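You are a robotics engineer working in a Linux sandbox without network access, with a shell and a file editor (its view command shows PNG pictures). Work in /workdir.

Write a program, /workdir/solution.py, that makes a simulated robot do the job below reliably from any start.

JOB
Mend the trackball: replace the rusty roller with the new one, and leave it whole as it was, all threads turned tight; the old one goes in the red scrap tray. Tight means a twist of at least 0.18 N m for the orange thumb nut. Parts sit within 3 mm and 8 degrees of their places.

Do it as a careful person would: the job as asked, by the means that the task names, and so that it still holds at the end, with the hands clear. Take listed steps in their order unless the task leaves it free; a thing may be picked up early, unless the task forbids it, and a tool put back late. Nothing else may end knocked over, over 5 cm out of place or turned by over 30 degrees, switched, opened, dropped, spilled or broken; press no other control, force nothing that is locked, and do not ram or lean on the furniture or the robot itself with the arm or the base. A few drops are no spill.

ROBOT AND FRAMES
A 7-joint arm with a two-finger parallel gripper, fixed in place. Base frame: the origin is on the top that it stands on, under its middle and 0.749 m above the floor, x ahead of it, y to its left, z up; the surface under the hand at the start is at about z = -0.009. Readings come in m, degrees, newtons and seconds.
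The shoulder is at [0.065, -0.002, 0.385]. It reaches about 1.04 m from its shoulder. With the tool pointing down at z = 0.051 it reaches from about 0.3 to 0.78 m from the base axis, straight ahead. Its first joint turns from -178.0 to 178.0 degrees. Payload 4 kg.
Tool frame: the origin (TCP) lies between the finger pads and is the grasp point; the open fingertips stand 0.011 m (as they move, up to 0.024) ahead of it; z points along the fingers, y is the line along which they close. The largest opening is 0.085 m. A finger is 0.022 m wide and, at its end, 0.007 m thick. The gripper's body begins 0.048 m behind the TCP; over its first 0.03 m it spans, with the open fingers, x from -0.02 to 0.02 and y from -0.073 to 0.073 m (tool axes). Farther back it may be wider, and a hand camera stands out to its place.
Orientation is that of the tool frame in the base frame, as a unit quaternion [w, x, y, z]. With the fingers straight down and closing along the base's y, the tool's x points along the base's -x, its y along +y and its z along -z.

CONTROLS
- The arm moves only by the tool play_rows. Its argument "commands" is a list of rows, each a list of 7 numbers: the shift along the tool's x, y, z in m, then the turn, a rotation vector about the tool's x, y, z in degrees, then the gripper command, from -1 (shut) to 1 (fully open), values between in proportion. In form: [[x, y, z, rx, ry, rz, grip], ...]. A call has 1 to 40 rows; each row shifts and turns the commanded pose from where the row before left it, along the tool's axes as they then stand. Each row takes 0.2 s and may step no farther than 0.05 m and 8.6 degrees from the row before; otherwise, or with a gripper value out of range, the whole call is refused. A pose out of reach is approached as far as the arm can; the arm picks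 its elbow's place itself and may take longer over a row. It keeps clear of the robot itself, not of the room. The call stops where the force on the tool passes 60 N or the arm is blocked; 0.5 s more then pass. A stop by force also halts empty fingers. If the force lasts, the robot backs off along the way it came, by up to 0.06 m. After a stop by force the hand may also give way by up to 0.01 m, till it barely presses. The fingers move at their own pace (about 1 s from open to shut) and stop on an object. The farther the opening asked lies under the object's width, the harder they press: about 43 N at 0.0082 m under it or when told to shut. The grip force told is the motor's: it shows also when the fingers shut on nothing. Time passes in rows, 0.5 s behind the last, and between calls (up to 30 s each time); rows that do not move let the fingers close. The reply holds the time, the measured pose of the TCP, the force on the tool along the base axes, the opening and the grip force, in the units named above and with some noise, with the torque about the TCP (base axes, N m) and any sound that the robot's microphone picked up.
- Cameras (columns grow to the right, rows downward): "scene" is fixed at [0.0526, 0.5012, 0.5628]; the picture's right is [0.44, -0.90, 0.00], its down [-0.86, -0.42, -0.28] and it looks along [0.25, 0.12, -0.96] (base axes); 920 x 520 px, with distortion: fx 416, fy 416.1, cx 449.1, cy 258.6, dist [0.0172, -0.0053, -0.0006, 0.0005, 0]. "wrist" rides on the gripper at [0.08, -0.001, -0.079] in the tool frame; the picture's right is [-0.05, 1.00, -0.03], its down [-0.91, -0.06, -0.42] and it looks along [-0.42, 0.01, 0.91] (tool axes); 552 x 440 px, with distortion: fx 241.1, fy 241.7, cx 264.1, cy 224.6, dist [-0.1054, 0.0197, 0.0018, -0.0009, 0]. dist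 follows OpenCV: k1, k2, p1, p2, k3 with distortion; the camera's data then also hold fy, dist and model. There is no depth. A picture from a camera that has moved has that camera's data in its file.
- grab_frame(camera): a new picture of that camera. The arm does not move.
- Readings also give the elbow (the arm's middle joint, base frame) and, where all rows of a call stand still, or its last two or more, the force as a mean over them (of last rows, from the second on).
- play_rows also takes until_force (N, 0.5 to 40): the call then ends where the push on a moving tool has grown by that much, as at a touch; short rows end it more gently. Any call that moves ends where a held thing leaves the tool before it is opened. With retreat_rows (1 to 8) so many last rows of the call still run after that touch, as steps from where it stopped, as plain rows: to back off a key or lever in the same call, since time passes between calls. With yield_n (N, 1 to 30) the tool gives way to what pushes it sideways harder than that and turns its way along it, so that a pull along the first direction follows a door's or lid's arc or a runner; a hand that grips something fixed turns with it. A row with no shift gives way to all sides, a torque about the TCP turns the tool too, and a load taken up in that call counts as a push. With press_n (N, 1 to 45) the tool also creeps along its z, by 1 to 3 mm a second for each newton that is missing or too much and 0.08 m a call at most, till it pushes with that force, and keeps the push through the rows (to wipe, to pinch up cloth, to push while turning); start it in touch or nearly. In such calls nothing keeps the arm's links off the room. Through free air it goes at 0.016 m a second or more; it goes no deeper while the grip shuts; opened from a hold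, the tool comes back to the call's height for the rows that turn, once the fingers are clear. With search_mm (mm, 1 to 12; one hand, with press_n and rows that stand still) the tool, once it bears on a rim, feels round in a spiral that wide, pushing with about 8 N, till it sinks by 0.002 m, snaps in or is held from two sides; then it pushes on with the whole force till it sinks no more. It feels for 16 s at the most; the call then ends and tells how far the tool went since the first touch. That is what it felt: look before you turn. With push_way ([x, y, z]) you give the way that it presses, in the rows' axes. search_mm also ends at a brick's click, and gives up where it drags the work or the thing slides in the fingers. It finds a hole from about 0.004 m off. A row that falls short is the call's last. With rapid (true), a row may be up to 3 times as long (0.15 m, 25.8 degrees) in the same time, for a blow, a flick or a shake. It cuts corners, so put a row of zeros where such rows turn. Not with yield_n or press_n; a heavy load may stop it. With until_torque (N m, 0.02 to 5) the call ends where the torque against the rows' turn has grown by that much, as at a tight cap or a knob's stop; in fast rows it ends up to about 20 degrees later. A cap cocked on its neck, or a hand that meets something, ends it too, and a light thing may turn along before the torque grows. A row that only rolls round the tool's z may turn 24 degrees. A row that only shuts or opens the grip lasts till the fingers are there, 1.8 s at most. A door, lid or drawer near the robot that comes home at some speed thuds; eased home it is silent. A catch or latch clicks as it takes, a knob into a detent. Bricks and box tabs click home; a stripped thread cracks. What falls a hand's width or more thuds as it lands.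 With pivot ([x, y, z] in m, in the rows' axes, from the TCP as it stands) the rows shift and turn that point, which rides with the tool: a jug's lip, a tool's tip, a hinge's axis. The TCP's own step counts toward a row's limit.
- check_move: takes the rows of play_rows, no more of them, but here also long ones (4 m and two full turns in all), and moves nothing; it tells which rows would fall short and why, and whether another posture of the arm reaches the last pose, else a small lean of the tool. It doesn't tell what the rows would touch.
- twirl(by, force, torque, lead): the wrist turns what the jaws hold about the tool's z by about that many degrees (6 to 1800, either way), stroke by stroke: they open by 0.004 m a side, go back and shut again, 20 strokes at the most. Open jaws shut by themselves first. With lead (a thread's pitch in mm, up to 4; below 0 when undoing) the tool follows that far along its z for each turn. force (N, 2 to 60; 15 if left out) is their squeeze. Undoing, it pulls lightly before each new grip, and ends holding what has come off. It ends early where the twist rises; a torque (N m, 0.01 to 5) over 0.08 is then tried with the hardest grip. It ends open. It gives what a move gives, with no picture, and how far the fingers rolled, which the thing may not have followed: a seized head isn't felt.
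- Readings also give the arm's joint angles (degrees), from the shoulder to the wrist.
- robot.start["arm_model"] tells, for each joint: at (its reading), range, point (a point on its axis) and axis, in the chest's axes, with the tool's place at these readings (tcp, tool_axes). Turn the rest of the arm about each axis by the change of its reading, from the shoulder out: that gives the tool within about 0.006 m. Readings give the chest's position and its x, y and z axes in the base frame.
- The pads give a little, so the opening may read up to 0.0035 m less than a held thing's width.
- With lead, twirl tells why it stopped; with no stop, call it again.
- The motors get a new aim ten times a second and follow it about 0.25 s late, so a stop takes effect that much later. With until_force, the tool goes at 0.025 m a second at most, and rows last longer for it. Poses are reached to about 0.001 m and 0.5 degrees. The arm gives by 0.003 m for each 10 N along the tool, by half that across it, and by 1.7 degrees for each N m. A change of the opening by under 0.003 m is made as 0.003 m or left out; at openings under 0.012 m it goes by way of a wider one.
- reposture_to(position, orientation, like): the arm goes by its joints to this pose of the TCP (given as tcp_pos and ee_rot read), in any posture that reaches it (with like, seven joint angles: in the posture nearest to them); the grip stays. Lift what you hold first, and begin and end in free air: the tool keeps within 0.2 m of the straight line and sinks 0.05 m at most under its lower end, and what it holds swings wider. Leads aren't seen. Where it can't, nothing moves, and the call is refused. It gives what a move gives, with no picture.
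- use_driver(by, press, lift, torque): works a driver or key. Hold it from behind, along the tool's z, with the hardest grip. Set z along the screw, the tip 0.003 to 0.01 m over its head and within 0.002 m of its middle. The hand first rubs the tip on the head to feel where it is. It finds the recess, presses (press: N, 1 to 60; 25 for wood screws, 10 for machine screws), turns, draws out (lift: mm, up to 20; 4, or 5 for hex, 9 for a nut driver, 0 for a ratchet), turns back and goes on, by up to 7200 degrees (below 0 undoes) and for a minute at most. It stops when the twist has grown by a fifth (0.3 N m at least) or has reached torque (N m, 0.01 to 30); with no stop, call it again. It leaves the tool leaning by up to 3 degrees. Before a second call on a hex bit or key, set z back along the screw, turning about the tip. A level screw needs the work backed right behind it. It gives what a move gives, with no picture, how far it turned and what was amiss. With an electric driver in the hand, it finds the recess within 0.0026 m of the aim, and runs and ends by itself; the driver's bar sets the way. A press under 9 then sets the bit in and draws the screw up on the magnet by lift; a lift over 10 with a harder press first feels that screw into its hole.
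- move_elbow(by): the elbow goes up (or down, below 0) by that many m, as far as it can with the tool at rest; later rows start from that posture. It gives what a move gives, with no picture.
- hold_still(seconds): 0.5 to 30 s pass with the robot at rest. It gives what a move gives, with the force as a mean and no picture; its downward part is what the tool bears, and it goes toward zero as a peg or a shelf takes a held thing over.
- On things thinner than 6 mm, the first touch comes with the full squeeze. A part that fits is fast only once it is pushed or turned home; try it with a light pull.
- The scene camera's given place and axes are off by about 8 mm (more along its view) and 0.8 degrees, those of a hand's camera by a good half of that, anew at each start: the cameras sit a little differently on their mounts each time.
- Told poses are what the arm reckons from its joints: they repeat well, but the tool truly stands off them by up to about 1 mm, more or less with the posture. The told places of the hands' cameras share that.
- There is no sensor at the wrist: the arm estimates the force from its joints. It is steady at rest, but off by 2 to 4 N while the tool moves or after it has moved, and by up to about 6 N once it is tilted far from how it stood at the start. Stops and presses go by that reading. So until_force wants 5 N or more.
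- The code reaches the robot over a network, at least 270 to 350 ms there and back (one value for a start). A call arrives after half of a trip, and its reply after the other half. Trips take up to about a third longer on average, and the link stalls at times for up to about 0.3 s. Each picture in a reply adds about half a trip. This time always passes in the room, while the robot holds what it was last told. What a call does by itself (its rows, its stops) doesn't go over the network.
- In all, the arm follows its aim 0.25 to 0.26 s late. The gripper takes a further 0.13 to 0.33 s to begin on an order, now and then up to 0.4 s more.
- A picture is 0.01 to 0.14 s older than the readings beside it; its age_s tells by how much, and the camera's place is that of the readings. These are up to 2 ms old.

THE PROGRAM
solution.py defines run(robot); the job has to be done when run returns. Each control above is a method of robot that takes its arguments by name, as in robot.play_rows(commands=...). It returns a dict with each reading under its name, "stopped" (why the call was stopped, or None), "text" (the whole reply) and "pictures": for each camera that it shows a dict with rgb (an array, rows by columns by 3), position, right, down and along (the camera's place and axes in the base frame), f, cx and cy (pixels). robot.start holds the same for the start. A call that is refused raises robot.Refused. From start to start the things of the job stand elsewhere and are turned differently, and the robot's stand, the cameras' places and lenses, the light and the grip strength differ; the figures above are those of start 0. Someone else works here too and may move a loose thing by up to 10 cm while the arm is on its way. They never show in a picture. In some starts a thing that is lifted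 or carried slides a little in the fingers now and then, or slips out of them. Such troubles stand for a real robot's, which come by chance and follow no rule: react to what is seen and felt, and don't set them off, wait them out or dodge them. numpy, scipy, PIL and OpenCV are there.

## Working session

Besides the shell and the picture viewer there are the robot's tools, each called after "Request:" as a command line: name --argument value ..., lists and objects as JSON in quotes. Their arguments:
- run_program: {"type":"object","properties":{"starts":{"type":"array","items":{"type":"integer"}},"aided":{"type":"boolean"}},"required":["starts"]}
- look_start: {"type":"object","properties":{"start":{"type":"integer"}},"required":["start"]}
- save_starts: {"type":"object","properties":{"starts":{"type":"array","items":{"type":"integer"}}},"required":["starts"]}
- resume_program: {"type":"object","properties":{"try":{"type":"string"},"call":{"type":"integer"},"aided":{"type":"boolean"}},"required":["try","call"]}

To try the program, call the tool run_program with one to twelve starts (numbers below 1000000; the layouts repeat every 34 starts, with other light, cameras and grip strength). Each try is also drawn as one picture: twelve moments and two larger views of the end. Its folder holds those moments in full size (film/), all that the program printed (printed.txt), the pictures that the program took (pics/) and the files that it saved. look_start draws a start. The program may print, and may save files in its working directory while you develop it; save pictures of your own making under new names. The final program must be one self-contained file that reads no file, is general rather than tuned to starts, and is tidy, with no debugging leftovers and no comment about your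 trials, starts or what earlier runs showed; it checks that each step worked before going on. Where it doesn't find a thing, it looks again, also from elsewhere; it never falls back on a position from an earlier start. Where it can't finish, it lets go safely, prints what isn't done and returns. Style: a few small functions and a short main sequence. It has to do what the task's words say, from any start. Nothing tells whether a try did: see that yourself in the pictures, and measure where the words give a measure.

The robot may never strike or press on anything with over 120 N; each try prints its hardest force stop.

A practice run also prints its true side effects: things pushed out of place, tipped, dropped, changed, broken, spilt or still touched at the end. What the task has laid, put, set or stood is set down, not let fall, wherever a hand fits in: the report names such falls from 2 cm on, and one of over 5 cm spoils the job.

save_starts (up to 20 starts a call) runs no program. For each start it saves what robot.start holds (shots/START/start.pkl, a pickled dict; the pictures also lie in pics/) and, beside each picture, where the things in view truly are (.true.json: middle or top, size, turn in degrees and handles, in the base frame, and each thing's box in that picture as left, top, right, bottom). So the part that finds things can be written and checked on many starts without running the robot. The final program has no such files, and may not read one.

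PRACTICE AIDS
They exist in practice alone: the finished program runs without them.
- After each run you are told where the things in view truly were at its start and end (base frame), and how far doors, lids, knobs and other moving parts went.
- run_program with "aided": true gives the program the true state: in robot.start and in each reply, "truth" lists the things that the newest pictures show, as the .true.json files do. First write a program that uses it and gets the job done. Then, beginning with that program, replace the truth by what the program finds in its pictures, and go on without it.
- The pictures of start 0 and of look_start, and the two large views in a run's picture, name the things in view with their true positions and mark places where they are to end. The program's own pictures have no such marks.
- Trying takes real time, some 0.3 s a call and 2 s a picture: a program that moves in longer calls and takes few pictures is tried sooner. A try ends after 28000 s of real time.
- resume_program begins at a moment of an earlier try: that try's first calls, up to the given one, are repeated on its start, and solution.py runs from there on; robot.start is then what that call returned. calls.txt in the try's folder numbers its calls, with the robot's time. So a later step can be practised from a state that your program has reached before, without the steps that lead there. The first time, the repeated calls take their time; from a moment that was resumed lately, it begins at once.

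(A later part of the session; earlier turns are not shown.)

```bash
cd /workdir && cat src/6_job.py dev/tail.py dev/faults.py dev/fault_list.py dev/ev.sh dev/lg.sh
```

```text
# ---------------------------------------------------------------- the steps of the job

STROKE = 120        # a stroke on a nut turns the wrist this far to either side
THREAD = 5.5        # how far a nut runs down its stud
PUSH = 8            # the arm is sprung down by this much, so that the trackball doesn't turn along
TIGHT = 0.22        # N m


def survey(bench):
    """Measure the trackball, the table's height and the hand's camera. Gives the high pictures."""
    hand, base = bench.hand, bench.base
    side = np.copysign(90, hand.roll)

    def look(roll, offset, height=None):
        hand.opening = WIDE
        hand.travel(over(base.pose, roll, offset), height)
        return hand.look()

    bench.seek(base, CLOSED, [hand.overview()])
    views = [look(side, (-40, 0, 0), SURVEY_HEIGHT)]
    bench.seek(base, CLOSED, views)
    views += [look(side, (-40, 60, 0)), look(side, (-10, -60, 0)),
              look(0, (-40, 0, 0)), look(-side, (0, 0, 0))]
    lid, height = posed(COVER, frame((0, 0, -4))), NUT_SEATS[0][2, 3]
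    pose, scale, error = calibrate(views, lid, raised(base.pose, height), 1, np.eye(4))

    touch = at_fingertips(upright(apply(pose, (48 * scale, 38 * scale, 0)), bearing(hand.pose[:, 0])), 0)
    hand.set_fingers(0)
    hand.travel(touch)
    hand.go(line(hand.pose, raised(touch, 18)))
    if not hand.feel(raised(touch, -18), 8, 1.5):
        raise Trouble("the cover was not felt")
    pose[2, 3] = hand.pose[2, 3] - fingertip(0)
    hand.rise()
    views.append(look(-side, (-40, 0, 0), SURVEY_HEIGHT))

    pose, scale, error = calibrate(views, lid, pose, scale, error)
    DBG('survey', pose[:3, 3].round(1), round(scale, 3), error[:3, 3].round(1), turn_of(error).round(2), [round(view.support(scaled(lid, scale), pose), 2) for view in views])
    if min(view.support(scaled(lid, scale), pose) for view in views) < 0.4:
        raise Trouble("the pictures of the trackball don't agree")
    base.pose, base.shape = raised(pose, -height * scale), scaled(CLOSED[:-1], scale)
    bench.table, bench.scale = base.pose[2, 3], scale
    hand.camera_error, hand.cruise = error, bench.table + 150
    return views[0], views[-1]


def unscrew(bench, nut):
    hand = bench.hand
    hand.regrip(-STROKE, nut.opening)
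    hand.spring(-PUSH)
    hand.follow(hand.rolling(60 - STROKE, 6))
    hand.spring(PUSH)
    for stroke in range(20):
        hand.follow(hand.rolling(STROKE))
        if stroke >= 8:
            start = hand.pose
            if hand.tug(3.2) and not hand.feel(raised(start, 16), 10, 3):
                bench.grasp = frame((0, 0, -THREAD)) @ bench.grasp
                return
            hand.spring(-3.2)
        hand.regrip(-STROKE, nut.opening)
    raise Trouble("a thumb nut does not come off")


def unplug(bench, sensor):
    hand = bench.hand
    for pull in (10, 15, 20):
        if hand.tug(pull):
            return
        hand.go(line(hand.pose, raised(hand.pose, -pull), 3))
    raise Trouble(f"the {sensor.name} does not come out")


def across(part, axis):
    """The part with grips from all round that close along one of its axes."""
    low, high = corners_of(part.shape).min(0), corners_of(part.shape).max(0)
    points = np.array([(high[2] - 6) * UP, high[2] / 2 * UP])[:1 + (axis == 1)]
    points[:, axis] = (low + high)[axis] / 2
    turn = turn_between((0, 1, 0), np.eye(3)[axis])
    grips = [frame(point, turn) @ frame(turn=(0, pitch, 0)) @ frame((0, 0, 3)) @ way
             for point in points for pitch in range(0, 360, 10) for way in EITHER_WAY]
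    return replace(part, width=(high - low)[axis], grips=grips)


def stand_up(bench, part):
    """Take a part that has toppled and set it down upright, or so that it can be stood up next."""
    spot, ways = bench.spot_of(part), [across(part, axis) for axis in range(3)]
    poses = [spot @ yaw @ rest for rest in part.rests for yaw in ANY_YAW[::2]] + [part.pose]
    bothers = np.hstack([bench.bothers(way, sum(map(way.tools, poses), [])).reshape(len(poses), -1)
                         for way in ways])
    proper = np.array([pose[2, 2] > 0.8 for pose in poses])
    later = np.where(proper, 0, 50 + (bothers + bothers[proper].min(0)).min(1))
    total = 1.2 * bothers[-1] + bothers[:-1] + later[:-1, None]
    goal, grip = np.unravel_index(total.argmin(), total.shape)
    way, tool = [(way, tool) for way in ways for tool in way.tools(part.pose)][grip]
    DBG('stand_up', total.min().round(), later[goal].round(), poses[goal][2, :3].round(1))
    bench.take(way, bench.handiest(way, [tool]))
    bench.set_down([poses[goal]])
    part.pose = way.pose


def lift_out(bench, part):
    """Get a part into the fingers, from its seat or from wherever it lies."""
    hand = bench.hand
    bench.reach_for(part)
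    for _ in range(4):
        if part.toppled:
            stand_up(bench, part)
            bench.reach_for(part)
    part.seated = norm((bench.base.pose @ part.seat - part.pose)[:3, 3]) < 4
    tool = bench.grip_for(part)
    if part.seated and part.kind == "nut":
        tool = raised(tool, THREAD)     # the fingers have to pass over the cover's ring
    bench.take(part, tool)
    if part.seated and part.loosen:
        part.loosen(bench, part)
    part.seated, unladen = False, hand.force[2]
    hand.go(line(hand.pose, raised(hand.pose, 15), 4))
    if hand.force[2] < unladen - 7.5:
        hand.go(line(hand.pose, raised(hand.pose, -15), 4))
        bench.release()
        part.astray = True
        raise Trouble(f"something heavy came up with the {part.name}")


def take_off(bench, part):
    lift_out(bench, part)
    bench.park()


def look_inside(bench):
    """Tell the open base's front from its back."""
    base, before = bench.base, bench.base.pose
    base.shape, base.period = scaled(BASE, bench.scale), 360
    bench.find(base, lambda: over(base.pose, 0, (-40, 0, 0)))
    if base.pose[:3, 0] @ before[:3, 0] < 0:
        for part in bench.parts:
            part.seat = spin(180) @ part.seat


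def rusty_seat(bench):
    """Which of the two seats holds the rusty roller."""
    base = bench.base
    barrels = [apply(seat, box(range(-10, 11), range(-4, 5), [6])) for seat in ROLLER_SEATS]
    for roll in (0, 90, -90):
        view = bench.find(base, lambda: over(base.pose, roll, (-40, 0, 0)))
        rgb, _ = view.sample(view.project(apply(base.pose, np.multiply(barrels, bench.scale))))
        rust = tone(rgb, "rust").mean(1)
        DBG('rust', rust.round(2))
        if abs(rust[0] - rust[1]) > 0.2:
            return rust.argmax()
    raise Trouble("neither roller looks rusty")


def scrap(bench, roller):
    tray = bench.scrap_tray

    def goals():
        places = [frame((x, y, 4 + 12.7 * bench.scale)) for x, y in product((-20, 0, 20), repeat=2)]
        return [tray.pose @ place @ yaw @ side
                for place, yaw, side in product(places, ANY_YAW[::2], ANY_SIDE_UP)]

    lift_out(bench, roller)
    bench.find(tray, lambda: bench.tool_for(goals()))
    bench.set_down(goals())
    bench.find(tray, lambda: bench.hand.pose)
    if apart(roller.pose, tray.pose) > 45:
        raise Trouble("the rusty roller missed the scrap tray")


def bring(bench, part, turns=STILL):
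    """Bring a part over its seat. Gives the tool pose that seats it, and a picture of the seat."""
    def tool():
        return bench.tool_for([bench.base.pose @ part.seat @ turn for turn in turns])

    if part.seated or part.astray:      # it went in badly or fell, so begin afresh from the table
        take_off(bench, part)
    lift_out(bench, part)
    overhang = bench.grasp[1, 3]
    view = bench.find(bench.base, lambda: tool() @ frame((-0.5 * abs(overhang), 1.5 * overhang, 0)))
    bench.hand.travel(tool())
    bench.check_grasp()
    return tool(), view


def check_seat(bench, part, forces=()):
    """Feel with the shut fingers that a part is down in its seat, after pressing it till it snaps."""
    hand = bench.hand
    part.pose, part.seated = bench.base.pose @ part.seat, True
    top = part.pose @ bench.sized(upright(part.top, 0))
    home = bench.handiest(part, [at_fingertips(top @ turn, 0) for turn in ANY_YAW[::6]])
    hand.rise()
    hand.set_fingers(0)
    hand.travel(home)
    hand.settle(raised(home, 16), 1.5)
    hand.feel(raised(home, -6), 8)
    DBG('touch', part.name, (hand.pose - home)[:3, 3].round(1))
    for force in forces:
        if "snap" not in hand.heard:
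            hand.stand(8, press_n=force, yield_n=2)
            DBG('press', force, (hand.pose - home)[:3, 3].round(1))
    if forces and "snap" not in hand.heard:
        hand.spring(-2.5)
    if abs(hand.pose[2, 3] - home[2, 3]) > 1.8:
        raise Trouble(f"the {part.name} is not down in its seat")
    hand.rise()


def put_in(bench, part, depth, turns=STILL):
    tool, _ = bring(bench, part, turns)
    nudges = (0, 0), (1.6, 0), (-1.6, 0), (0, 1.4), (0, -1.4), (3.2, 0), (-3.2, 0)
    for nudge in nudges:
        if bench.lower(shifted(tool, (tool @ bench.grasp)[:3, :2] @ nudge), depth, within=0.5) < 2.7:
            bench.release()
            return check_seat(bench, part)
    raise Trouble(f"the {part.name} does not go into its place")


def enter(bench, tool, force, rim):
    """Lower the held part onto its peg or into its socket, and feel round if it stops rim high."""
    hand = bench.hand
    if bench.lower(tool, 16, force, 0.3) > rim:
        hand.stand(5, press_n=force, search_mm=3)
        DBG('searched', (hand.pose - tool)[:3, 3].round(1))
        if hand.pose[2, 3] - tool[2, 3] > rim:
            raise Trouble(f"the {bench.held.name} does not go into its place")


def plug_in(bench, sensor):
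    tool, _ = bring(bench, sensor)
    bench.hand.heard = ""
    enter(bench, tool, 9, 4.5)
    bench.release()
    check_seat(bench, sensor, (20, 35, 45))


def tighten(hand, nut, height, run_on):
    """Turn a nut on, slowly at the end, and let go. Gives the twist that it withstood."""
    hand.spring(height - hand.pose[2, 3])
    hand.go(hand.rolling(STROKE))
    idle, twists = hand.twist, []
    hand.set_fingers(0)
    hand.spring(-PUSH)
    spare = 0.28 - max(hand.twist - idle, 0)
    if run_on and spare > 0.1 and hand.follow(hand.rolling(20 - STROKE, 12), until_torque=spare):
        hand.spring(-PUSH)
    for _ in range(6):
        hand.follow(hand.rolling(hand.roll - (4 if hand.twist - idle < 0.4 else 1)))
        twists.append(hand.twist)
    DBG('push', hand.force, round(hand.pose[2, 3] - height, 1), round(hand.roll), idle, round(spare, 2))
    hand.spring(PUSH)
    hand.set_fingers(nut.opening)
    DBG('nip', round(np.mean(twists[2:]) - hand.twist, 2), np.round(np.array(twists) - hand.twist, 2), hand.twist)
    return np.mean(twists[2:]) - hand.twist


def screw_on(bench, nut):
    hand = bench.hand
    tool, view = bring(bench, nut, [spin(90), spin(-90)])
    seat = bench.base.pose @ nut.seat
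    stud = fit([view], scaled(STUD_END, bench.scale), seat, (1, 1, 0, 0, 0, 0), (3, 2))
    DBG('stud', Thing('stud', scaled(STUD_END, bench.scale), 0), view, stud, (stud - seat)[:2, 3].round(1))
    enter(bench, shifted(tool, (stud - seat)[:3, 3] + THREAD * UP), 12, 3)
    nut.seated, nut.pose = True, seat
    hand.follow(hand.rolling(-STROKE, 12))
    hand.set_fingers(nut.opening)
    bench.held = None
    height = bench.grip_for(nut)[2, 3] + THREAD
    was_tight = False
    for _ in range(30):
        tight = tighten(hand, nut, height, run_on=not was_tight) > TIGHT
        if tight and was_tight:
            return check_seat(bench, nut)
        was_tight = tight
    raise Trouble("a thumb nut does not get tight")


def free_hand(bench):
    """Get the hand empty and clear of the work."""
    hand, part = bench.hand, bench.held
    if part and (part.seated or hand.width < 3):
        if not part.seated:
            part.pose, part.astray = hand.pose @ bench.grasp, True
        bench.held = None
        hand.set_fingers(part.opening)
    hand.rise()
    if bench.held:
        bench.park()
        hand.rise()


def let_go(bench):
    """Set down what the hand holds, right below it if nothing better works, and get clear."""
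    hand = bench.hand
    with suppress(Trouble):
        free_hand(bench)
    with suppress(Trouble):
        if bench.held:
            hand.feel(hand.above(hand.pose, bench.table + 10))
            bench.release()
        hand.rise()


def attempt(step, bench, *arguments):
    """Do a step, starting it afresh if it goes wrong."""
    for count in range(1, 6):
        try:
            DBG('STEP', step.__name__, *[a.name for a in arguments if isinstance(a, Thing)])
            free_hand(bench)
            return step(bench, *arguments)
        except Trouble as trouble:
            print(f"{step.__name__}, try {count}: {trouble}")
            DBG('TROUBLE', trouble)
    raise Trouble(f"{step.__name__} keeps failing")


# ---------------------------------------------------------------- the job

THUMB_NUT = Thing("thumb nut", NUT, 0, NUT_RESTS, 24.6,
                  grips_at((0, 0, 7.7), 4.7, ANY_YAW[:12]), (0, 0, 15.4), unscrew)
THE_COVER = Thing("cover", COVER, 180, STILL, 8, grips_at((0, 54.2, 12), 5, EITHER_WAY), (48, 38, 4))
THE_BALL = Thing("ball", BALL, 0, BALL_RESTS, 57.2, grips_at((0, 0, 0), 8, ANY_YAW[:12]), (0, 0, 28.6))
A_SENSOR = Thing("sensor", SENSOR, 360, SENSOR_RESTS, 18,
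                 grips_at((0, 0, 26), 7, STILL), (0, 0, 33.1), unplug)
A_ROLLER = Thing("new roller", GLEAM + ROLLER, 360, ROLLER_RESTS, 15.8,
                 grips_at((0, 0, 0), 7, ANY_SIDE_UP), (0, 0, 7.9), glimpse=posed(GLEAM, frame(3 * UP)))
THE_RUSTY = replace(A_ROLLER, name="rusty roller", shape=ROLLER, glimpse=RUST)


def open_up(bench):
    views = attempt(survey, bench)
    attempt(Bench.seek, bench, bench.scrap_tray, SCRAP_TRAY, views)
    attempt(Bench.seek, bench, bench.spares_tray, SPARES_TRAY, views)
    nuts = [bench.add_part(THUMB_NUT, seat) for seat in NUT_SEATS]
    cover = bench.add_part(THE_COVER, COVER_SEAT)
    bench.plan_spots([cover] + nuts, views)
    for part in nuts + [cover]:
        attempt(take_off, bench, part)
    attempt(look_inside, bench)
    for seat in SENSOR_SEATS:
        bench.add_part(A_SENSOR, seat)
    attempt(take_off, bench, bench.add_part(THE_BALL, BALL_SEAT))


def swap_roller(bench):
    worn = attempt(rusty_seat, bench)
    sensor = bench.all("sensor")[worn]
    rusty = bench.add_part(THE_RUSTY, ROLLER_SEATS[worn])
    for seat in ROLLER_SEATS[1 - worn], IDLER_SEAT:
        bench.add_part(A_ROLLER, seat)
    attempt(take_off, bench, sensor)
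    attempt(scrap, bench, rusty)
    new = bench.add_part(A_ROLLER)
    new.seat, new.pose = rusty.seat, raised(bench.spares_tray.pose, 20 * bench.scale)
    attempt(put_in, bench, new, 18, ANY_SIDE_UP)
    attempt(plug_in, bench, sensor)


def close_up(bench):
    attempt(put_in, bench, *bench.all("ball"), 14, ANY_YAW)
    attempt(put_in, bench, *bench.all("cover"), 26)
    bench.base.shape, bench.base.period = scaled(CLOSED[:-1], bench.scale), 180
    for nut in bench.all("nut"):
        attempt(screw_on, bench, nut)


def run(robot):
    bench = Bench(Hand(robot))
    to_do = {"open the trackball": open_up, "swap the roller": swap_roller, "close it again": close_up}
    try:
        for name, stage in list(to_do.items()):
            stage(bench)
            del to_do[name]
    except Trouble as trouble:
        let_go(bench)
        print(f"Stopped, as {trouble}. Not done: {', '.join(to_do)}.")


# ---- development logging
import pickle as _pk, time as _tm
_run = run
class _Spy:
    def __init__(s, r): s.r = r; s.start = r.start; s.Refused = r.Refused; s.n = 0; s.log = []; s.f = open("log.txt", "w")
    def __getattr__(s, name):
        def call(**kw):
            import inspect
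            who = '<'.join(f.function for f in inspect.stack(0)[1:7] if f.function not in ('follow', 'run', '<module>', 'go', 'stand'))
            o = getattr(s.r, name)(**kw); s.n += 1
            s.log.append((name, kw, {k: ({c: {a: b for a, b in p.items() if a != 'rgb'} for c, p in v.items()} if k == 'pictures' else v) for k, v in o.items()}))
            opt = {k: v for k, v in kw.items() if k != 'commands'}
            if 'tcp_pos' in o:
                ex = [l[:90] for l in o['text'].split('\n') if not l.startswith(('chest', 'elbow', 'ee_rot', 'joint', 't:', 'tcp', 'wrist', 'mean', 'gr'))]
                print(s.n, 't%.0f' % o['t'], who, len(kw.get('commands', [])), opt or '', np.round(np.multiply(o['tcp_pos'], 1e3), 1).tolist(), 'F', o.get('mean force', o['wrist_force']), 'T', o['wrist_torque'][2], 'w%.1f' % (o['gripper_width'] * 1e3), 'j', [round(x) for x in o['joint angles']], *ex, file=s.f, flush=True)
            else:
                print(s.n, who, opt, file=s.f, flush=True)
            return o
        return call
def run(robot):
    global SPY
    SPY = _Spy(robot); t0 = _tm.time(); c0 = _tm.process_time()
    try: _run(SPY)
    except Exception as e:
        import traceback; print('CRASH', repr(e), [(f.name, f.lineno) for f in traceback.extract_tb(e.__traceback__)[-4:]])
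    finally:
        _pk.dump((robot.start, SPY.log), open("log.pkl", "wb"))
        print('calls', SPY.n, 'real %.0f' % (_tm.time() - t0), 'cpu %.0f' % (_tm.process_time() - c0))
def DBG(tag, *a):
    a = list(a); extra = ''
    if len(a) > 2 and isinstance(a[1], View):
        th, v, pose = a[:3]; a = [th.name] + a[3:]
        old = a.pop() if np.shape(a[-1]) == (4, 4) else None
        px = v.project(apply(pose, corners_of(th.shape))); c = (px.min(0) + px.max(0)) / 2; half = min(np.ptp(px, axis=0).max() / 2 + 18, 300); z = 150 / half; o = c - half
        im = np.clip(v.rgb[:, :, ::-1], 0, 255).astype(np.uint8).copy(); im[v.clear == 0] = im[v.clear == 0] * .8 + [0, 25, 0]
        im = cv2.warpAffine(im, np.array([[z, 0, -o[0] * z], [0, z, -o[1] * z]]), (300, 300), flags=cv2.INTER_CUBIC)
        for P, col in ((old, (255, 255, 255)), (pose, (255, 255, 0))):
            if P is not None:
                for _, k in th.shape:
                    for p in v.outline(apply(P, k))[1]: cv2.circle(im, tuple(int(x) for x in np.round((p - o) * z)), 1, col, -1)
        for e in v.edges(th.shape, pose, 2)[0]: cv2.circle(im, tuple(int(x) for x in np.round((e[3:5] - o) * z)), 1, (255, 0, 255), -1)
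        cv2.imwrite('d%03d_%s_%s.png' % (SPY.n, tag, th.name.replace(' ', '')), im)
        k = corners_of(ROLLER if 'roller' in th.name else th.shape); mid = apply(pose, (k.min(0) + k.max(0)) / 2)
        tr = [o for n, _, o in SPY.log if n == 'grab_frame'][-1].get('truth') or []
        tr = [t for t in tr if {'trackball': 'trackball base', 'ball': 'red ball'}.get(th.name, th.name) in t['name'] and 'centre' in t]
        extra = 'at %s y%.0f' % (mid.round(1).tolist(), bearing(pose[:, 0]))
        if tr:
            t = min(tr, key=lambda t: norm(np.multiply(t['centre'], 1e3) - mid))
            extra += ' err %s dy%.0f tilt%s' % ((mid - np.multiply(t['centre'], 1e3)).round(1).tolist(), wrap(bearing(pose[:, 0]) - t['yaw']), t.get('tilt'))
    print('  #', SPY.n, tag, *a, extra, file=SPY.f, flush=True)
np.set_printoptions(suppress=True, legacy='1.25') if np.__version__ >= '2' else np.set_printoptions(suppress=True)

# ---- fault injection
_init = Bench.__init__
def _binit(s, hand):
    global BENCH, FAULT
    _init(s, hand); BENCH = s; FAULT = None
Bench.__init__ = _binit
_travel = Hand.travel
def _ftravel(self, tool, height=None):
    global FAULT
    import inspect
    b = BENCH
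    if b.held and apart(self.pose, tool) > 60:
        if FAULT is None: FAULT = dict(FAULTS[min(FAULTS, key=lambda k: norm(b.base.pose[:2, 3] - k))])
        names = [f.function for f in inspect.stack(0)]
        key = b.held.name.split()[0] + (' in' if 'bring' in names else ' out')
        if key in FAULT and 'stand_up' not in names:
            _travel(self, shifted(self.pose, (tool - self.pose)[:3, 3] * FAULT.pop(key)))
            self.set_fingers(b.held.opening); self.set_fingers(0); self.stand(10)
            DBG('INJECT', key, [(np.round(np.multiply(t['centre'], 1e3)).tolist(), t['yaw'], t['tilt']) for t in self.reply.get('truth') or [] if b.held.name in t['name']])
            raise Trouble('injected ' + key)
    _travel(self, tool, height)
Hand.travel = _ftravel
_rusty = rusty_seat
def rusty_seat(bench):
    return 1 - _rusty(bench) if FAULT.get('B') else _rusty(bench)
FAULTS = {
 (331, 329): {'new in': .05, 'sensor in': .05, 'ball in': .1, 'thumb in': .3},   # 1
 (329, 279): {'new in': .4, 'sensor in': .2, 'cover in': .9},  # 8
 (291, -400): {'B': 1, 'sensor in': .1, 'ball in': .5},  # 10
 (404, 360): {'new in': .5, 'sensor in': .3},  # 11
 (230, 452): {'new in': .15, 'sensor in': .15, 'cover in': .6, 'thumb in': .1},  # 13
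 (467, 26): {'new in': .95, 'sensor in': .0, 'thumb in': .6},  # 14
}
#!/bin/bash
for r in "$@"; do echo == $r; grep '  #' /workdir/runs/$r/log.txt | grep -E 'INJECT|TROUBLE|hunt|inspect|stand_up' | grep -v 'TROUBLE inj' | sed -E 's/^  # //; s/, /,/g; s/\.0([],])/\1/g' | cut -c1-125 | head -${N:-20}; done
#!/bin/bash
# lg.sh run from to [width]
awk -v a=$2 -v b=$3 '{n=($1=="#")?$2:$1; if(n>=a&&n<=b)print}' /workdir/runs/$1/log.txt | grep -vE 'handiest|look<' | sed -E 's/play<//; s/<(attempt|mend|lift_out)[a-z_<]*//; s/; the commanded.*//; s/ j \[.*, (-?[0-9]+), (-?[0-9]+)\]/ j \1,\2/; s/stopped in row/STOP/; s/the force on the tool changed by as much as was asked/force/; s/the torque grew by the amount asked/torque/; s/, /,/g' | cut -c1-${4:-150}
```

```bash
cd /workdir && ls runs | tail -20; N=24 dev/ev.sh 025_start1 025_start11 025_start8
```

```text
022_start8
022_start9
023_start1
023_start10
023_start11
023_start13
023_start14
023_start8
024_start1
024_start10
024_start11
024_start13
024_start14
024_start8
025_start1
025_start10
025_start11
025_start13
025_start14
025_start8
== 025_start1
201 INJECT new in [([256,151,16],78,117)] 
205 hunt new roller 0.53 at [389.7,50.5,17.6] y72 err [133.7,-100.5,1.6] dy-6 tilt117
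209 inspect new roller 0.22 up [0.12 0.   0.99] at [311.3,118.1,8.4] y78 err [55.3,-32.9,-7.6] dy-0 tilt117
209 hunt new roller 0.1 at [118.2,27.5,49.6] y-29 err [-137.8,-123.5,33.6] dy-107 tilt117
211 hunt new roller 0.45 at [110.2,6,3.6] y87 err [-145.8,-145,-12.4] dy9 tilt117
211 hunt new roller 0.22 at [122.2,444.3,49.6] y68 err [-133.8,293.3,33.6] dy-10 tilt117
213 hunt new roller 0.2 at [364.1,284,3.6] y126 err [108.1,133,-12.4] dy48 tilt117
213 hunt new roller 0.27 at [149.2,547.7,49.6] y-99 err [-106.8,396.7,33.6] dy-177 tilt117
215 hunt new roller 0.42 at [107,8.5,3.6] y93 err [-149,-142.5,-12.4] dy15 tilt117
215 hunt new roller 0.28 at [406.5,168.5,31.6] y71 err [150.5,17.5,15.6] dy-7 tilt117
217 hunt new roller 0.26 at [340.6,319.2,65.6] y-155 err [84.6,168.2,49.6] dy127 tilt117
217 hunt new roller 0.42 at [246.2,470.9,3.6] y-24 err [-9.8,319.9,-12.4] dy-102 tilt117
221 inspect new roller 0.3 up [0.12 0.   0.99] at [184.9,531.2,6.8] y-133 err [-71.1,380.2,-9.2] dy149 tilt117
221 TROUBLE the new roller is nowhere to be seen 
223 hunt new roller 0.55 at [390.7,49.9,17.6] y70 err [134.7,-101.1,1.6] dy-8 tilt117
227 inspect new roller 0.21 up [0.12 0.   0.99] at [314.1,117.9,13.9] y77 err [58.1,-33.1,-2.1] dy-1 tilt117
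227 hunt new roller 0.13 at [107.5,14.8,31.6] y-24 err [-148.5,-136.2,15.6] dy-102 tilt117
229 hunt new roller 0.44 at [120.7,12.6,17.6] y82 err [-135.3,-138.4,1.6] dy4 tilt117
229 hunt new roller 0.25 at [135.4,438.5,65.6] y68 err [-120.6,287.5,49.6] dy-10 tilt117
231 hunt new roller 0.22 at [364.1,283.8,3.6] y128 err [108.1,132.8,-12.4] dy50 tilt117
231 hunt new roller 0.25 at [161.5,537.8,65.6] y-99 err [-94.5,386.8,49.6] dy-177 tilt117
233 hunt new roller 0.38 at [107.1,9.9,3.6] y94 err [-148.9,-141.1,-12.4] dy16 tilt117
233 hunt new roller 0.3 at [389.9,189.7,65.6] y71 err [133.9,38.7,49.6] dy-7 tilt117
235 hunt new roller 0.26 at [342.4,319.7,65.6] y-154 err [86.4,168.7,49.6] dy128 tilt117
== 025_start11
205 INJECT new in [([535,397,8],-154,26)] 
209 hunt new roller 0.3 at [536.2,399.1,29.7] y-160 err [1.2,2.1,21.7] dy-6 tilt26
209 hunt new roller 0.22 at [533.6,397.2,1.7] y-150 err [-1.4,0.2,-6.3] dy4 tilt26
211 hunt new roller 0.39 at [532.4,398.4,1.7] y-159 err [-2.6,1.4,-6.3] dy-5 tilt26
215 inspect new roller 0.37 up [ 0.48 -0.13  0.87] at [535.6,398,9.6] y-154 err [0.6,1,1.6] dy-0 tilt26
215 hunt new roller 0.3 at [318.7,234.3,15.7] y-47 err [-216.3,-162.7,7.7] dy107 tilt26
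217 hunt new roller 0.21 at [395.8,328.5,15.7] y-80 err [-139.2,-68.5,7.7] dy74 tilt26
217 hunt new roller 0.32 at [307.4,235.1,1.7] y-34 err [-227.6,-161.9,-6.3] dy120 tilt26
219 hunt new roller 0.19 at [443.1,338,63.7] y-122 err [-91.9,-59,55.7] dy32 tilt26
219 hunt new roller 0.34 at [290.9,241.5,1.7] y175 err [-244.1,-155.5,-6.3] dy-31 tilt26
221 hunt new roller 0.29 at [434.1,413.5,1.7] y-42 err [-100.9,16.5,-6.3] dy112 tilt26
221 hunt new roller 0.5 at [533.1,127.6,15.7] y11 err [-1.9,-269.4,7.7] dy165 tilt26
225 inspect new roller 0.35 up [0.12 0.   0.99] at [524.9,128,-5.5] y-166 err [-10.1,-269,-13.5] dy-12 tilt26
225 TROUBLE the new roller is nowhere to be seen 
227 hunt new roller 0.27 at [532.3,402.1,47.7] y-148 err [-2.7,5.1,39.7] dy6 tilt26
227 hunt new roller 0.22 at [537.6,400.8,29.7] y-154 err [2.6,3.8,21.7] dy0 tilt26
229 hunt new roller 0.38 at [532.3,398.6,1.7] y-159 err [-2.7,1.6,-6.3] dy-5 tilt26
233 inspect new roller 0.4 up [0.47 0.1  0.88] at [535.8,398,9.3] y-154 err [0.8,1,1.3] dy0 tilt26
233 hunt new roller 0.25 at [310.4,233.7,1.7] y-44 err [-224.6,-163.3,-6.3] dy110 tilt26
235 hunt new roller 0.24 at [411.5,340.9,63.7] y-78 err [-123.5,-56.1,55.7] dy76 tilt26
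235 hunt new roller 0.29 at [314.9,225.2,1.7] y-60 err [-220.1,-171.8,-6.3] dy94 tilt26
237 hunt new roller 0.21 at [539.9,396.2,15.7] y-157 err [4.9,-0.8,7.7] dy-3 tilt26
237 hunt new roller 0.34 at [288.7,240.4,1.7] y176 err [-246.3,-156.6,-6.3] dy-30 tilt26
239 hunt new roller 0.28 at [451.9,377.8,47.7] y-42 err [-83.1,-19.2,39.7] dy112 tilt26
== 025_start8
183 INJECT new in [([289,218,32],42,90)] 
187 hunt new roller 0.12 at [306.9,296.3,18.4] y154 err [17.9,78.3,-13.6] dy112 tilt90
187 hunt new roller 0.23 at [258.2,283.2,66.4] y-56 err [-30.8,65.2,34.4] dy-98 tilt90
189 hunt new roller 0.12 at [271.1,296.9,32.4] y47 err [-17.9,78.9,0.4] dy5 tilt90
189 hunt new roller 0.38 at [7.6,497.6,50.4] y143 err [-281.4,279.6,18.4] dy101 tilt90
190 TROUBLE a move ended early (stopped in row 37: the force on the tool passed its limit at 60 N (the readings are from afte
192 hunt new roller 0.25 at [258.3,282.5,66.4] y123 err [-30.7,64.5,34.4] dy81 tilt90
192 hunt new roller 0.21 at [271.1,300.6,4.4] y-5 err [-17.9,82.6,-27.6] dy-47 tilt90
194 hunt new roller 0.31 at [322.7,257.6,18.4] y112 err [33.7,39.6,-13.6] dy70 tilt90
194 hunt new roller 0.28 at [-27.4,579.1,32.4] y79 err [-316.4,361.1,0.4] dy37 tilt90
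196 hunt new roller 0.24 at [265.8,281.5,66.4] y-55 err [-23.2,63.5,34.4] dy-97 tilt90
196 hunt new roller 0.29 at [259.1,281.4,50.4] y118 err [-29.9,63.4,18.4] dy76 tilt90
198 hunt new roller 0.42 at [380.7,289.4,66.4] y124 err [91.7,71.4,34.4] dy82 tilt90
202 inspect new roller 0.27 up [0.12 0.   0.99] at [387.7,287.3,25.2] y30 err [98.7,69.3,-6.8] dy-12 tilt90
202 hunt new roller 0.31 at [353.1,81.6,32.4] y-143 err [64.1,-136.4,0.4] dy175 tilt90
204 hunt new roller 0.39 at [247.5,279.9,4.4] y-41 err [-41.5,61.9,-27.6] dy-83 tilt90
208 inspect new roller 0.27 up [0.12 0.   0.99] at [244.6,308.7,0.5] y-150 err [-44.4,90.7,-31.5] dy168 tilt90
208 hunt new roller 0.34 at [334.5,360.2,18.4] y-108 err [45.5,142.2,-13.6] dy-150 tilt90
208 TROUBLE the new roller is nowhere to be seen 
210 hunt new roller 0.22 at [399,284.4,66.4] y-58 err [110,66.4,34.4] dy-100 tilt90
210 hunt new roller 0.28 at [585.2,575.3,66.4] y-66 err [296.2,357.3,34.4] dy-108 tilt90
212 hunt new roller 0.1 at [264.4,197,18.4] y42 err [-24.6,-21,-13.6] dy0 tilt90
212 hunt new roller 0.28 at [5.8,557.2,4.4] y-45 err [-283.2,339.2,-27.6] dy-87 tilt90
214 hunt new roller 0.3 at [277.8,300.8,50.4] y-2 err [-11.2,82.8,18.4] dy-44 tilt90
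```

```bash
cd /workdir && N=30 dev/ev.sh 025_start13 025_start14; cat dev/L.py dev/track.py
```

```text
== 025_start13
183 TROUBLE a move ended early (stopped in row 5: the held thing left the tool; the commanded pose is now the measured one) 
187 hunt new roller 0.77 at [617.9,588.3,16.7] y-147 err [-3.1,-0.7,4.7] dy-2 tilt156
191 inspect new roller 0.71 up [0.12 0.   0.99] at [625.9,594.6,14.1] y35 err [4.9,5.6,2.1] dy180 tilt156
247 TROUBLE the new roller does not go into its place 
260 hunt new roller 0.75 at [305.2,282.6,2.7] y90 err [-1.8,7.6,-0.3] dy-180 tilt156
264 inspect new roller 0.71 up [0.12 0.   0.99] at [305.2,282.9,4.8] y90 err [-1.8,7.9,1.8] dy180 tilt156
298 TROUBLE the new roller does not go into its place 
302 TROUBLE a move ended early (stopped in row 3: the held thing left the tool; the commanded pose is now the measured one) 
307 hunt new roller 0.75 at [307,274.5,2.7] y76 err [-1,1.5,-1.3] dy-179 tilt155
311 inspect new roller 0.72 up [0.12 0.   0.99] at [306.6,273.2,3.9] y-105 err [-1.4,0.2,-0.1] dy0 tilt155
353 TROUBLE the fingers missed the sensor 
357 hunt sensor 0.69 at [380.6,563.1,4.3] y-160 err [-1.4,3.1,1.3] dy94 tilt90
361 inspect sensor 0.8 up [ 0. -1.  0.] at [381.1,559.6,1.2] y106 err [-0.9,-0.4,-1.8] dy-0 tilt90
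361 stand_up 143.0 141.0 [ 0. -1.  0.] 
375 stand_up 98.0 0.0 [0. 0. 1.] 
413 INJECT sensor in [([316,532,0],23,62),([272,434,31],-61,0)] 
417 hunt sensor 0.94 at [314.7,531.5,-0.3] y23 err [-1.3,-0.5,-0.3] dy-0 tilt62
421 inspect sensor 0.93 up [0.89 0.   0.45] at [314.6,532.2,-0.5] y23 err [-1.4,0.2,-0.5] dy0 tilt62
421 stand_up 67.0 0.0 [0. 0. 1.] 
437 hunt sensor 0.85 at [319.1,563.2,-0.3] y-45 err [-0.9,-0.8,-0.3] dy-0 tilt62
441 inspect sensor 0.89 up [0.89 0.   0.45] at [318.9,563.4,-0.6] y-45 err [-1.1,-0.6,-0.6] dy-0 tilt62
441 stand_up 65.0 0.0 [0. 0. 1.] 
531 INJECT cover in [([420,430,4],12,0)] 
535 hunt cover 0.99 at [419.5,429.1,2.6] y-168 err [-0.5,-0.9,-1.4] dy-180 tilt0
539 inspect cover 1.0 up [0. 0. 1.] at [419.2,429.6,2.3] y-168 err [-0.8,-0.4,-1.7] dy-180 tilt0
587 INJECT thumb in [([359,508,1],81,0),([428,404,6],30,90)] 
591 hunt thumb nut 0.72 at [426.9,402.7,5.1] y-63 err [-1.1,-1.3,-0.9] dy-93 tilt90
595 inspect thumb nut 0.62 up [-1.  0.  0.] at [427.2,403.9,5.4] y-61 err [-0.8,-0.1,-0.6] dy-91 tilt90
595 stand_up 100.0 0.0 [0. 0. 1.] 
== 025_start14
162 TROUBLE a move ended early (stopped in row 5: the held thing left the tool; the commanded pose is now the measured one) 
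166 hunt rusty roller 0.55 at [460.3,-4.2,16.4] y162 err [-6.7,-0.2,-7.6] dy169 tilt90
170 inspect rusty roller 0.62 up [0.12 0.   0.99] at [469,-5,24.5] y-9 err [2,-1,0.5] dy-2 tilt90
199 INJECT new in [([346,4,3],-34,96)] 
203 hunt new roller 0.48 at [330.6,124,64.4] y6 err [-15.4,120,61.4] dy40 tilt96
207 inspect new roller 0.35 up [0.12 0.   0.99] at [397.8,159.9,-4.2] y9 err [51.8,155.9,-7.2] dy43 tilt96
207 hunt new roller 0.35 at [854,11.4,48.4] y94 err [508,7.4,45.4] dy128 tilt96
209 hunt new roller 0.07 at [467.2,-6.6,64.4] y13 err [121.2,-10.6,61.4] dy47 tilt96
209 hunt new roller 0.08 at [452.2,61.6,48.4] y148 err [106.2,57.6,45.4] dy-178 tilt96
211 hunt new roller 0.08 at [476.2,13.3,64.4] y115 err [130.2,9.3,61.4] dy149 tilt96
211 hunt new roller 0.22 at [153.4,239.8,30.4] y-24 err [-192.6,235.8,27.4] dy10 tilt96
213 hunt new roller 0.23 at [482.4,17.9,30.4] y77 err [136.4,13.9,27.4] dy111 tilt96
213 hunt new roller 0.29 at [312.2,-212.7,48.4] y-170 err [-33.8,-216.7,45.4] dy-136 tilt96
215 hunt new roller 0.34 at [594.1,-81.1,64.4] y-79 err [248.1,-85.1,61.4] dy-45 tilt96
215 hunt new roller 0.28 at [625.7,-56.9,2.4] y-80 err [279.7,-60.9,-0.6] dy-46 tilt96
215 TROUBLE the new roller is nowhere to be seen 
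217 hunt new roller 0.4 at [323.2,128,48.4] y6 err [-22.8,124,45.4] dy40 tilt96
221 inspect new roller 0.3 up [0.12 0.   0.99] at [386.7,157.9,-4.7] y9 err [40.7,153.9,-7.7] dy43 tilt96
221 hunt new roller 0.31 at [853.7,11.5,48.4] y94 err [507.7,7.5,45.4] dy128 tilt96
223 hunt new roller 0.32 at [601.7,-44.8,2.4] y92 err [255.7,-48.8,-0.6] dy126 tilt96
223 hunt new roller 0.24 at [615.6,-47.2,30.4] y90 err [269.6,-51.2,27.4] dy124 tilt96
225 hunt new roller 0.14 at [442.5,66.4,64.4] y-45 err [96.5,62.4,61.4] dy-11 tilt96
225 hunt new roller 0.31 at [430.4,82,16.4] y139 err [84.4,78,13.4] dy173 tilt96
227 hunt new roller 0.75 at [352.6,6,16.4] y-33 err [6.6,2,13.4] dy1 tilt96
231 inspect new roller 0.63 up [0.12 0.   0.99] at [346.9,3.9,3.3] y-35 err [0.9,-0.1,0.3] dy-1 tilt96
284 INJECT sensor in [([404,-61,4],179,90),([443,64,31],83,0)] 
288 hunt sensor 0.83 at [403.8,-62.8,3.9] y16 err [-0.2,-1.8,-0.1] dy-163 tilt90
292 inspect sensor 0.76 up [-1.  0.  0.] at [404.9,-62,2.9] y17 err [0.9,-1,-1.1] dy-162 tilt90
292 stand_up 318.0 141.0 [-1.  0.  0.] 
296 TROUBLE something is in the way at the sensor 
import os; os.environ['OMP_NUM_THREADS']='1'
import pickle,json,time,glob,sys
exec(''.join(open(f).read() for f in sorted(glob.glob('/workdir/src/[0-9]*.py'))))
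np.set_printoptions(precision=2,suppress=True,linewidth=170)
def load(run):
    """-> start, log, shots; a shot: dict(pic, pose, width, truth, n, file)"""
    d=glob.glob(f'/workdir/runs/{run}')[0]
    start,log=pickle.load(open(d+'/log.pkl','rb'))
    files=sorted([f for f in glob.glob(d+'/pics/*.png')],key=lambda f:int(os.path.basename(f).split('_')[0]))
    files=files[-sum(n=='grab_frame' for n,_,_ in log):]
    shots=[];last=start
    for i,(n,kw,o) in enumerate(log,1):
        if 'tcp_pos' in o: last=o
        if n=='grab_frame':
            f=files[len(shots)]; p=dict(o['pictures'][kw['camera']]); p['rgb']=cv2.imread(f)[:,:,::-1]
            P=frame(np.multiply(last['tcp_pos'],1e3)); P[:3,:3]=Rotation.from_quat(np.roll(last['ee_rot'],-1)).as_matrix()
            shots.append(dict(pic=p,pose=P,width=last['gripper_width']*1e3,truth=o.get('truth'),n=i,file=f,cam=kw['camera']))
    return start,log,shots
def view(sh,err=np.eye(4)):
    if sh['cam']=='scene': return View(sh['pic'])
    return View(sh['pic'],err).hide(apply(sh['pose'],s) for s in fingers(sh['width']))
def true(sh,name):
    return [t for t in sh['truth'] if name in t['name']]
def draw(v,items,zoom=3,half=70,centre=None):
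    im=np.clip(v.rgb[:,:,::-1],0,255).astype(np.uint8).copy(); im[v.clear==0]=im[v.clear==0]*.8+[45,15,0]
    if centre is None: centre=v.project(apply(items[0][1],np.vstack([c for _,c in items[0][0]]).mean(0)))
    o=centre-half
    im=cv2.warpAffine(im,np.array([[zoom,0,-o[0]*zoom],[0,zoom,-o[1]*zoom]],float),(int(2*half*zoom),)*2,flags=cv2.INTER_CUBIC)
    for shape,pose in items:
        for c,k in shape:
            for p in v.outline(apply(pose,k))[1]: cv2.circle(im,tuple(int(x) for x in np.round((p-o)*zoom)),1,(255,255,0),-1)
        for e in v.edges(shape,pose,2)[0]: cv2.circle(im,tuple(int(x) for x in np.round((e[3:5]-o)*zoom)),1,(255,0,255),-1)
    return im
def sheet(ims,cols,out='/workdir/dev/m.png',labels=None):
    ims=[i.copy() for i in ims]
    for i,l in zip(ims,labels or []): cv2.putText(i,str(l),(3,13),0,.45,(0,0,0),3); cv2.putText(i,str(l),(3,13),0,.45,(255,255,255),1)
    while len(ims)%cols: ims.append(np.zeros_like(ims[0]))
    cv2.imwrite(out,np.vstack([np.hstack(ims[i:i+cols]) for i in range(0,len(ims),cols)]))
import re
def cal(run):
    m=re.findall(r'# \d+ survey \[(.*?)\] ([\d.]+) \[(.*?)\] \[(.*?)\]',open(f'/workdir/runs/{run}/log.txt').read())[-1]
    f=lambda s:np.array(s.split(),float); sc=float(m[1])
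    return sc,f(m[0])[2]-62.2*sc,frame(f(m[2]),f(m[3]))
def marks(run,pat):
    return [int(m) for m in re.findall(r'# (\d+) '+pat,open(f'/workdir/runs/{run}/log.txt').read())]
def runs(p): return [os.path.basename(d) for d in sorted(glob.glob('/workdir/runs/'+p))]
class FH:
    def travel(s,*a): pass
def bench_at(run,n):
    st,log,shots=load(run); sc,tz,err=cal(run); T={}
    for _,_,o in log[:n]:
        for t in o.get('truth') or []:
            if 'centre' in t: T.setdefault(t['name'],[]); 
        for k in T:
            l=[t for t in o.get('truth') or [] if t['name']==k]
            if l and (len(l)>=len(T[k]) or k not in('orange thumb nut',)): T[k]=l
    b=Bench(FH()); b.scale,b.table=sc,tz
    P=lambda t:frame((*np.multiply(t['centre'][:2],1e3),tz),(0,0,t['yaw']))
    b.base.pose=P(T['trackball base'][0]); b.scrap_tray.pose=P(T['red scrap tray'][0]); b.spares_tray.pose=P(T['spares tray'][0])
    b.add_part(THE_COVER).pose=P(T['trackball cover'][0]); b.add_part(THE_BALL).pose=frame(np.multiply(T['red ball'][0]['centre'],1e3))
    for t in T['orange thumb nut']: b.add_part(THUMB_NUT).pose=P(t)
    for seat in [IDLER_SEAT,ROLLER_SEATS[1]]: b.add_part(A_ROLLER,seat)
    hi=[s for s in shots if s['cam']=='wrist' and s['pose'][2,3]>250][:2]
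    b.plan_spots([],[view(s,err) for s in hi])
    return b,shots,err
exec(open('/workdir/dev/L.py').read())
st,log,shots=load(sys.argv[1]); last={}
a,b=(int(x) for x in sys.argv[3:5]) if len(sys.argv)>3 else (0,9999)
for i,(n,kw,o) in enumerate(log,1):
    if a<=i<=b:
        s=[(np.round(np.multiply(t['centre'],1e3)).astype(int).tolist(),int(t.get('yaw',0)),t.get('tilt')) for t in o.get('truth') or [] if sys.argv[2] in t['name'] and 'centre' in t]
        if s and s!=last: print(i,*s); last=s
```

```bash
cd /workdir && dev/lg.sh 025_start13 168 184 190; python3 dev/track.py 025_start13 'new roller' 165 345
```

```text
168 t482 set_fingers<release<set_down 1  [74.6,285.9,26.9] F [-0.5,0.28,1.66] T -0.3 w28.7 j -8,-9
169 t484 release<set_down<scrap 3  [74.4,285.8,52.1] F [-0.2,0.7,-0.4] T -0.42 w28.7 j -3,-9
170 t486 travel<_ftravel<find 6  [75.1,285.9,142.8] F [-0.51,0.61,-0.26] T -0.28 w28.7 j 16,-8
  # 171 spot scrap tray 0.8 at [48.4,296.8,8.1] y24 err [0.4,1.8,1.1] dy180 tilt0
  # 171 STEP put_in new roller 
172 t488 set_fingers<reach_for 1  [75.0,285.7,142.6] F [-0.44,0.72,-0.5] T -0.29 w60.1 j 16,-8
173 t492 travel<_ftravel<find 18  [547.6,575.0,143.6] F [-0.99,0.44,-0.24] T -0.3 w60.1 j 71,-6
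  # 174 spot new roller 0.79 at [518.9,601.1,12.5] y-136 err [-2.1,1.1,-0.5] dy0 tilt0
175 t495 travel<_ftravel<find 5  [519.4,602.4,143.0] F [0.4,-0.3,0.6] T -0.4 w60.1 j 70,-8
  # 176 spot new roller 0.73 at [519.2,601.2,12.5] y-136 err [-1.8,1.2,-0.5] dy0 tilt0
177 t498 travel<_ftravel<take 5  [520.1,601.9,143.2] F [-0.16,0.4,0.72] T -0.32 w28.7 j 70,-8
178 t502 settle<take 4 {'until_force': 15} [518.4,599.4,57.1] F [0.1,1.5,1.8] T -0.18 w28.7 j 63,-9
179 t504 settle<take 2  [516.9,599.6,58.2] F [0.2,1.7,0.3] T -0.43 w28.7 j 64,-9
180 t506 feel<take 6 {'until_force': 12} [520.6,601.7,29.6] F [-1.3,0.4,1.9] T -0.18 w28.7 j 63,-9
181 t508 set_fingers<take 1  [520.5,601.8,30.1] F [-1.34,0.44,2.05] T -0.19 w15.2 j 63,-9
182 t509 lift_out<bring<put_in 5  [520.2,601.9,45.1] F [-0.6,0.2,-1.2] T -0.45 w15.2 j 64,-9
183 t511 travel<_ftravel<find 8  [502.0,594.5,142.9] F [-0.6,1.7,0.2] T -0.47 w0.0 j 65,-9 STOP 5: the held thing left the tool
  # 183 TROUBLE a move ended early (STOP 5: the held thing left the tool
  # 183 STEP put_in new roller 
184 t513 set_fingers<free_hand 1  [502.1,594.4,142.7] F [-0.52,2.03,0.26] T -0.34 w28.7 j 65,-9
165 ([521, 600, 13], -136, 0)
181 ([520, 601, 13], -136, 0)
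182 ([520, 601, 28], -136, 0)
183 ([621, 589, 12], -145, 156)
195 ([621, 590, 12], -146, 159)
196 ([621, 591, 27], -146, 159)
197 ([271, 439, 314], -21, 156)
199 ([190, 467, 312], 160, 156)
201 ([301, 268, 125], 180, 159)
203 ([303, 269, 33], 180, 159)
204 ([304, 270, 8], 180, 159)
205 ([303, 269, 3], -180, 156)
215 ([302, 269, 4], -179, 160)
216 ([302, 269, 18], -179, 160)
217 ([211, 473, 126], 28, 157)
219 ([210, 474, 126], 28, 157)
221 ([211, 472, 42], 29, 156)
222 ([211, 474, 42], 28, 157)
224 ([211, 473, 43], 28, 157)
225 ([210, 473, 32], 28, 157)
226 ([209, 473, 42], 29, 156)
227 ([208, 473, 43], 28, 157)
228 ([210, 473, 42], 28, 157)
229 ([209, 473, 42], 28, 157)
230 ([209, 472, 32], 28, 157)
231 ([212, 474, 43], 28, 157)
232 ([212, 474, 33], 29, 157)
233 ([211, 472, 42], 29, 156)
234 ([211, 473, 33], 29, 156)
235 ([210, 473, 42], 29, 157)
236 ([210, 475, 43], 28, 157)
237 ([210, 474, 34], 28, 157)
238 ([208, 473, 42], 29, 157)
239 ([207, 472, 43], 28, 157)
240 ([208, 472, 42], 28, 157)
241 ([208, 471, 42], 29, 156)
242 ([208, 472, 32], 29, 156)
243 ([213, 474, 43], 28, 157)
244 ([213, 476, 43], 28, 157)
245 ([214, 475, 42], 29, 157)
246 ([213, 475, 43], 28, 156)
247 ([213, 475, 33], 28, 157)
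248 ([212, 475, 125], 28, 155)
249 ([307, 276, 125], -90, 157)
251 ([307, 275, 34], -90, 157)
252 ([307, 275, 5], -90, 157)
253 ([307, 275, 3], -90, 156)
271 ([306, 275, 3], -91, 157)
272 ([306, 275, 18], -91, 157)
273 ([221, 479, 125], 28, 154)
274 ([221, 479, 126], 28, 154)
277 ([221, 479, 42], 29, 155)
278 ([220, 479, 32], 29, 154)
279 ([220, 478, 41], 28, 155)
280 ([219, 478, 42], 28, 155)
281 ([218, 478, 32], 29, 155)
282 ([222, 479, 41], 29, 155)
283 ([222, 480, 42], 29, 154)
284 ([223, 480, 41], 28, 155)
285 ([221, 480, 41], 29, 154)
286 ([221, 480, 32], 29, 154)
287 ([222, 477, 41], 29, 154)
288 ([221, 478, 42], 28, 155)
289 ([220, 480, 33], 29, 155)
290 ([220, 479, 41], 29, 155)
291 ([220, 480, 41], 29, 155)
292 ([220, 480, 32], 29, 155)
293 ([218, 478, 42], 29, 155)
294 ([218, 477, 41], 29, 155)
295 ([217, 478, 35], 29, 155)
296 ([223, 480, 42], 29, 154)
297 ([224, 480, 41], 29, 155)
298 ([224, 481, 33], 29, 155)
299 ([223, 480, 126], 29, 155)
300 ([306, 264, 124], -105, 157)
302 ([308, 273, 4], -105, 155)
315 ([308, 273, 3], -105, 157)
316 ([308, 273, 18], -105, 157)
317 ([306, 264, 126], -105, 156)
319 ([305, 264, 33], -105, 156)
320 ([306, 265, 3], -105, 156)
330 ([305, 265, 3], -106, 158)
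331 ([305, 265, 19], -106, 158)
332 ([213, 475, 126], -151, 159)
334 ([213, 475, 127], -151, 159)
336 ([213, 476, 42], -152, 159)
337 ([213, 475, 25], -152, 159)
338 ([213, 475, 25], -152, 158)
344 ([214, 475, 25], -151, 158)
```

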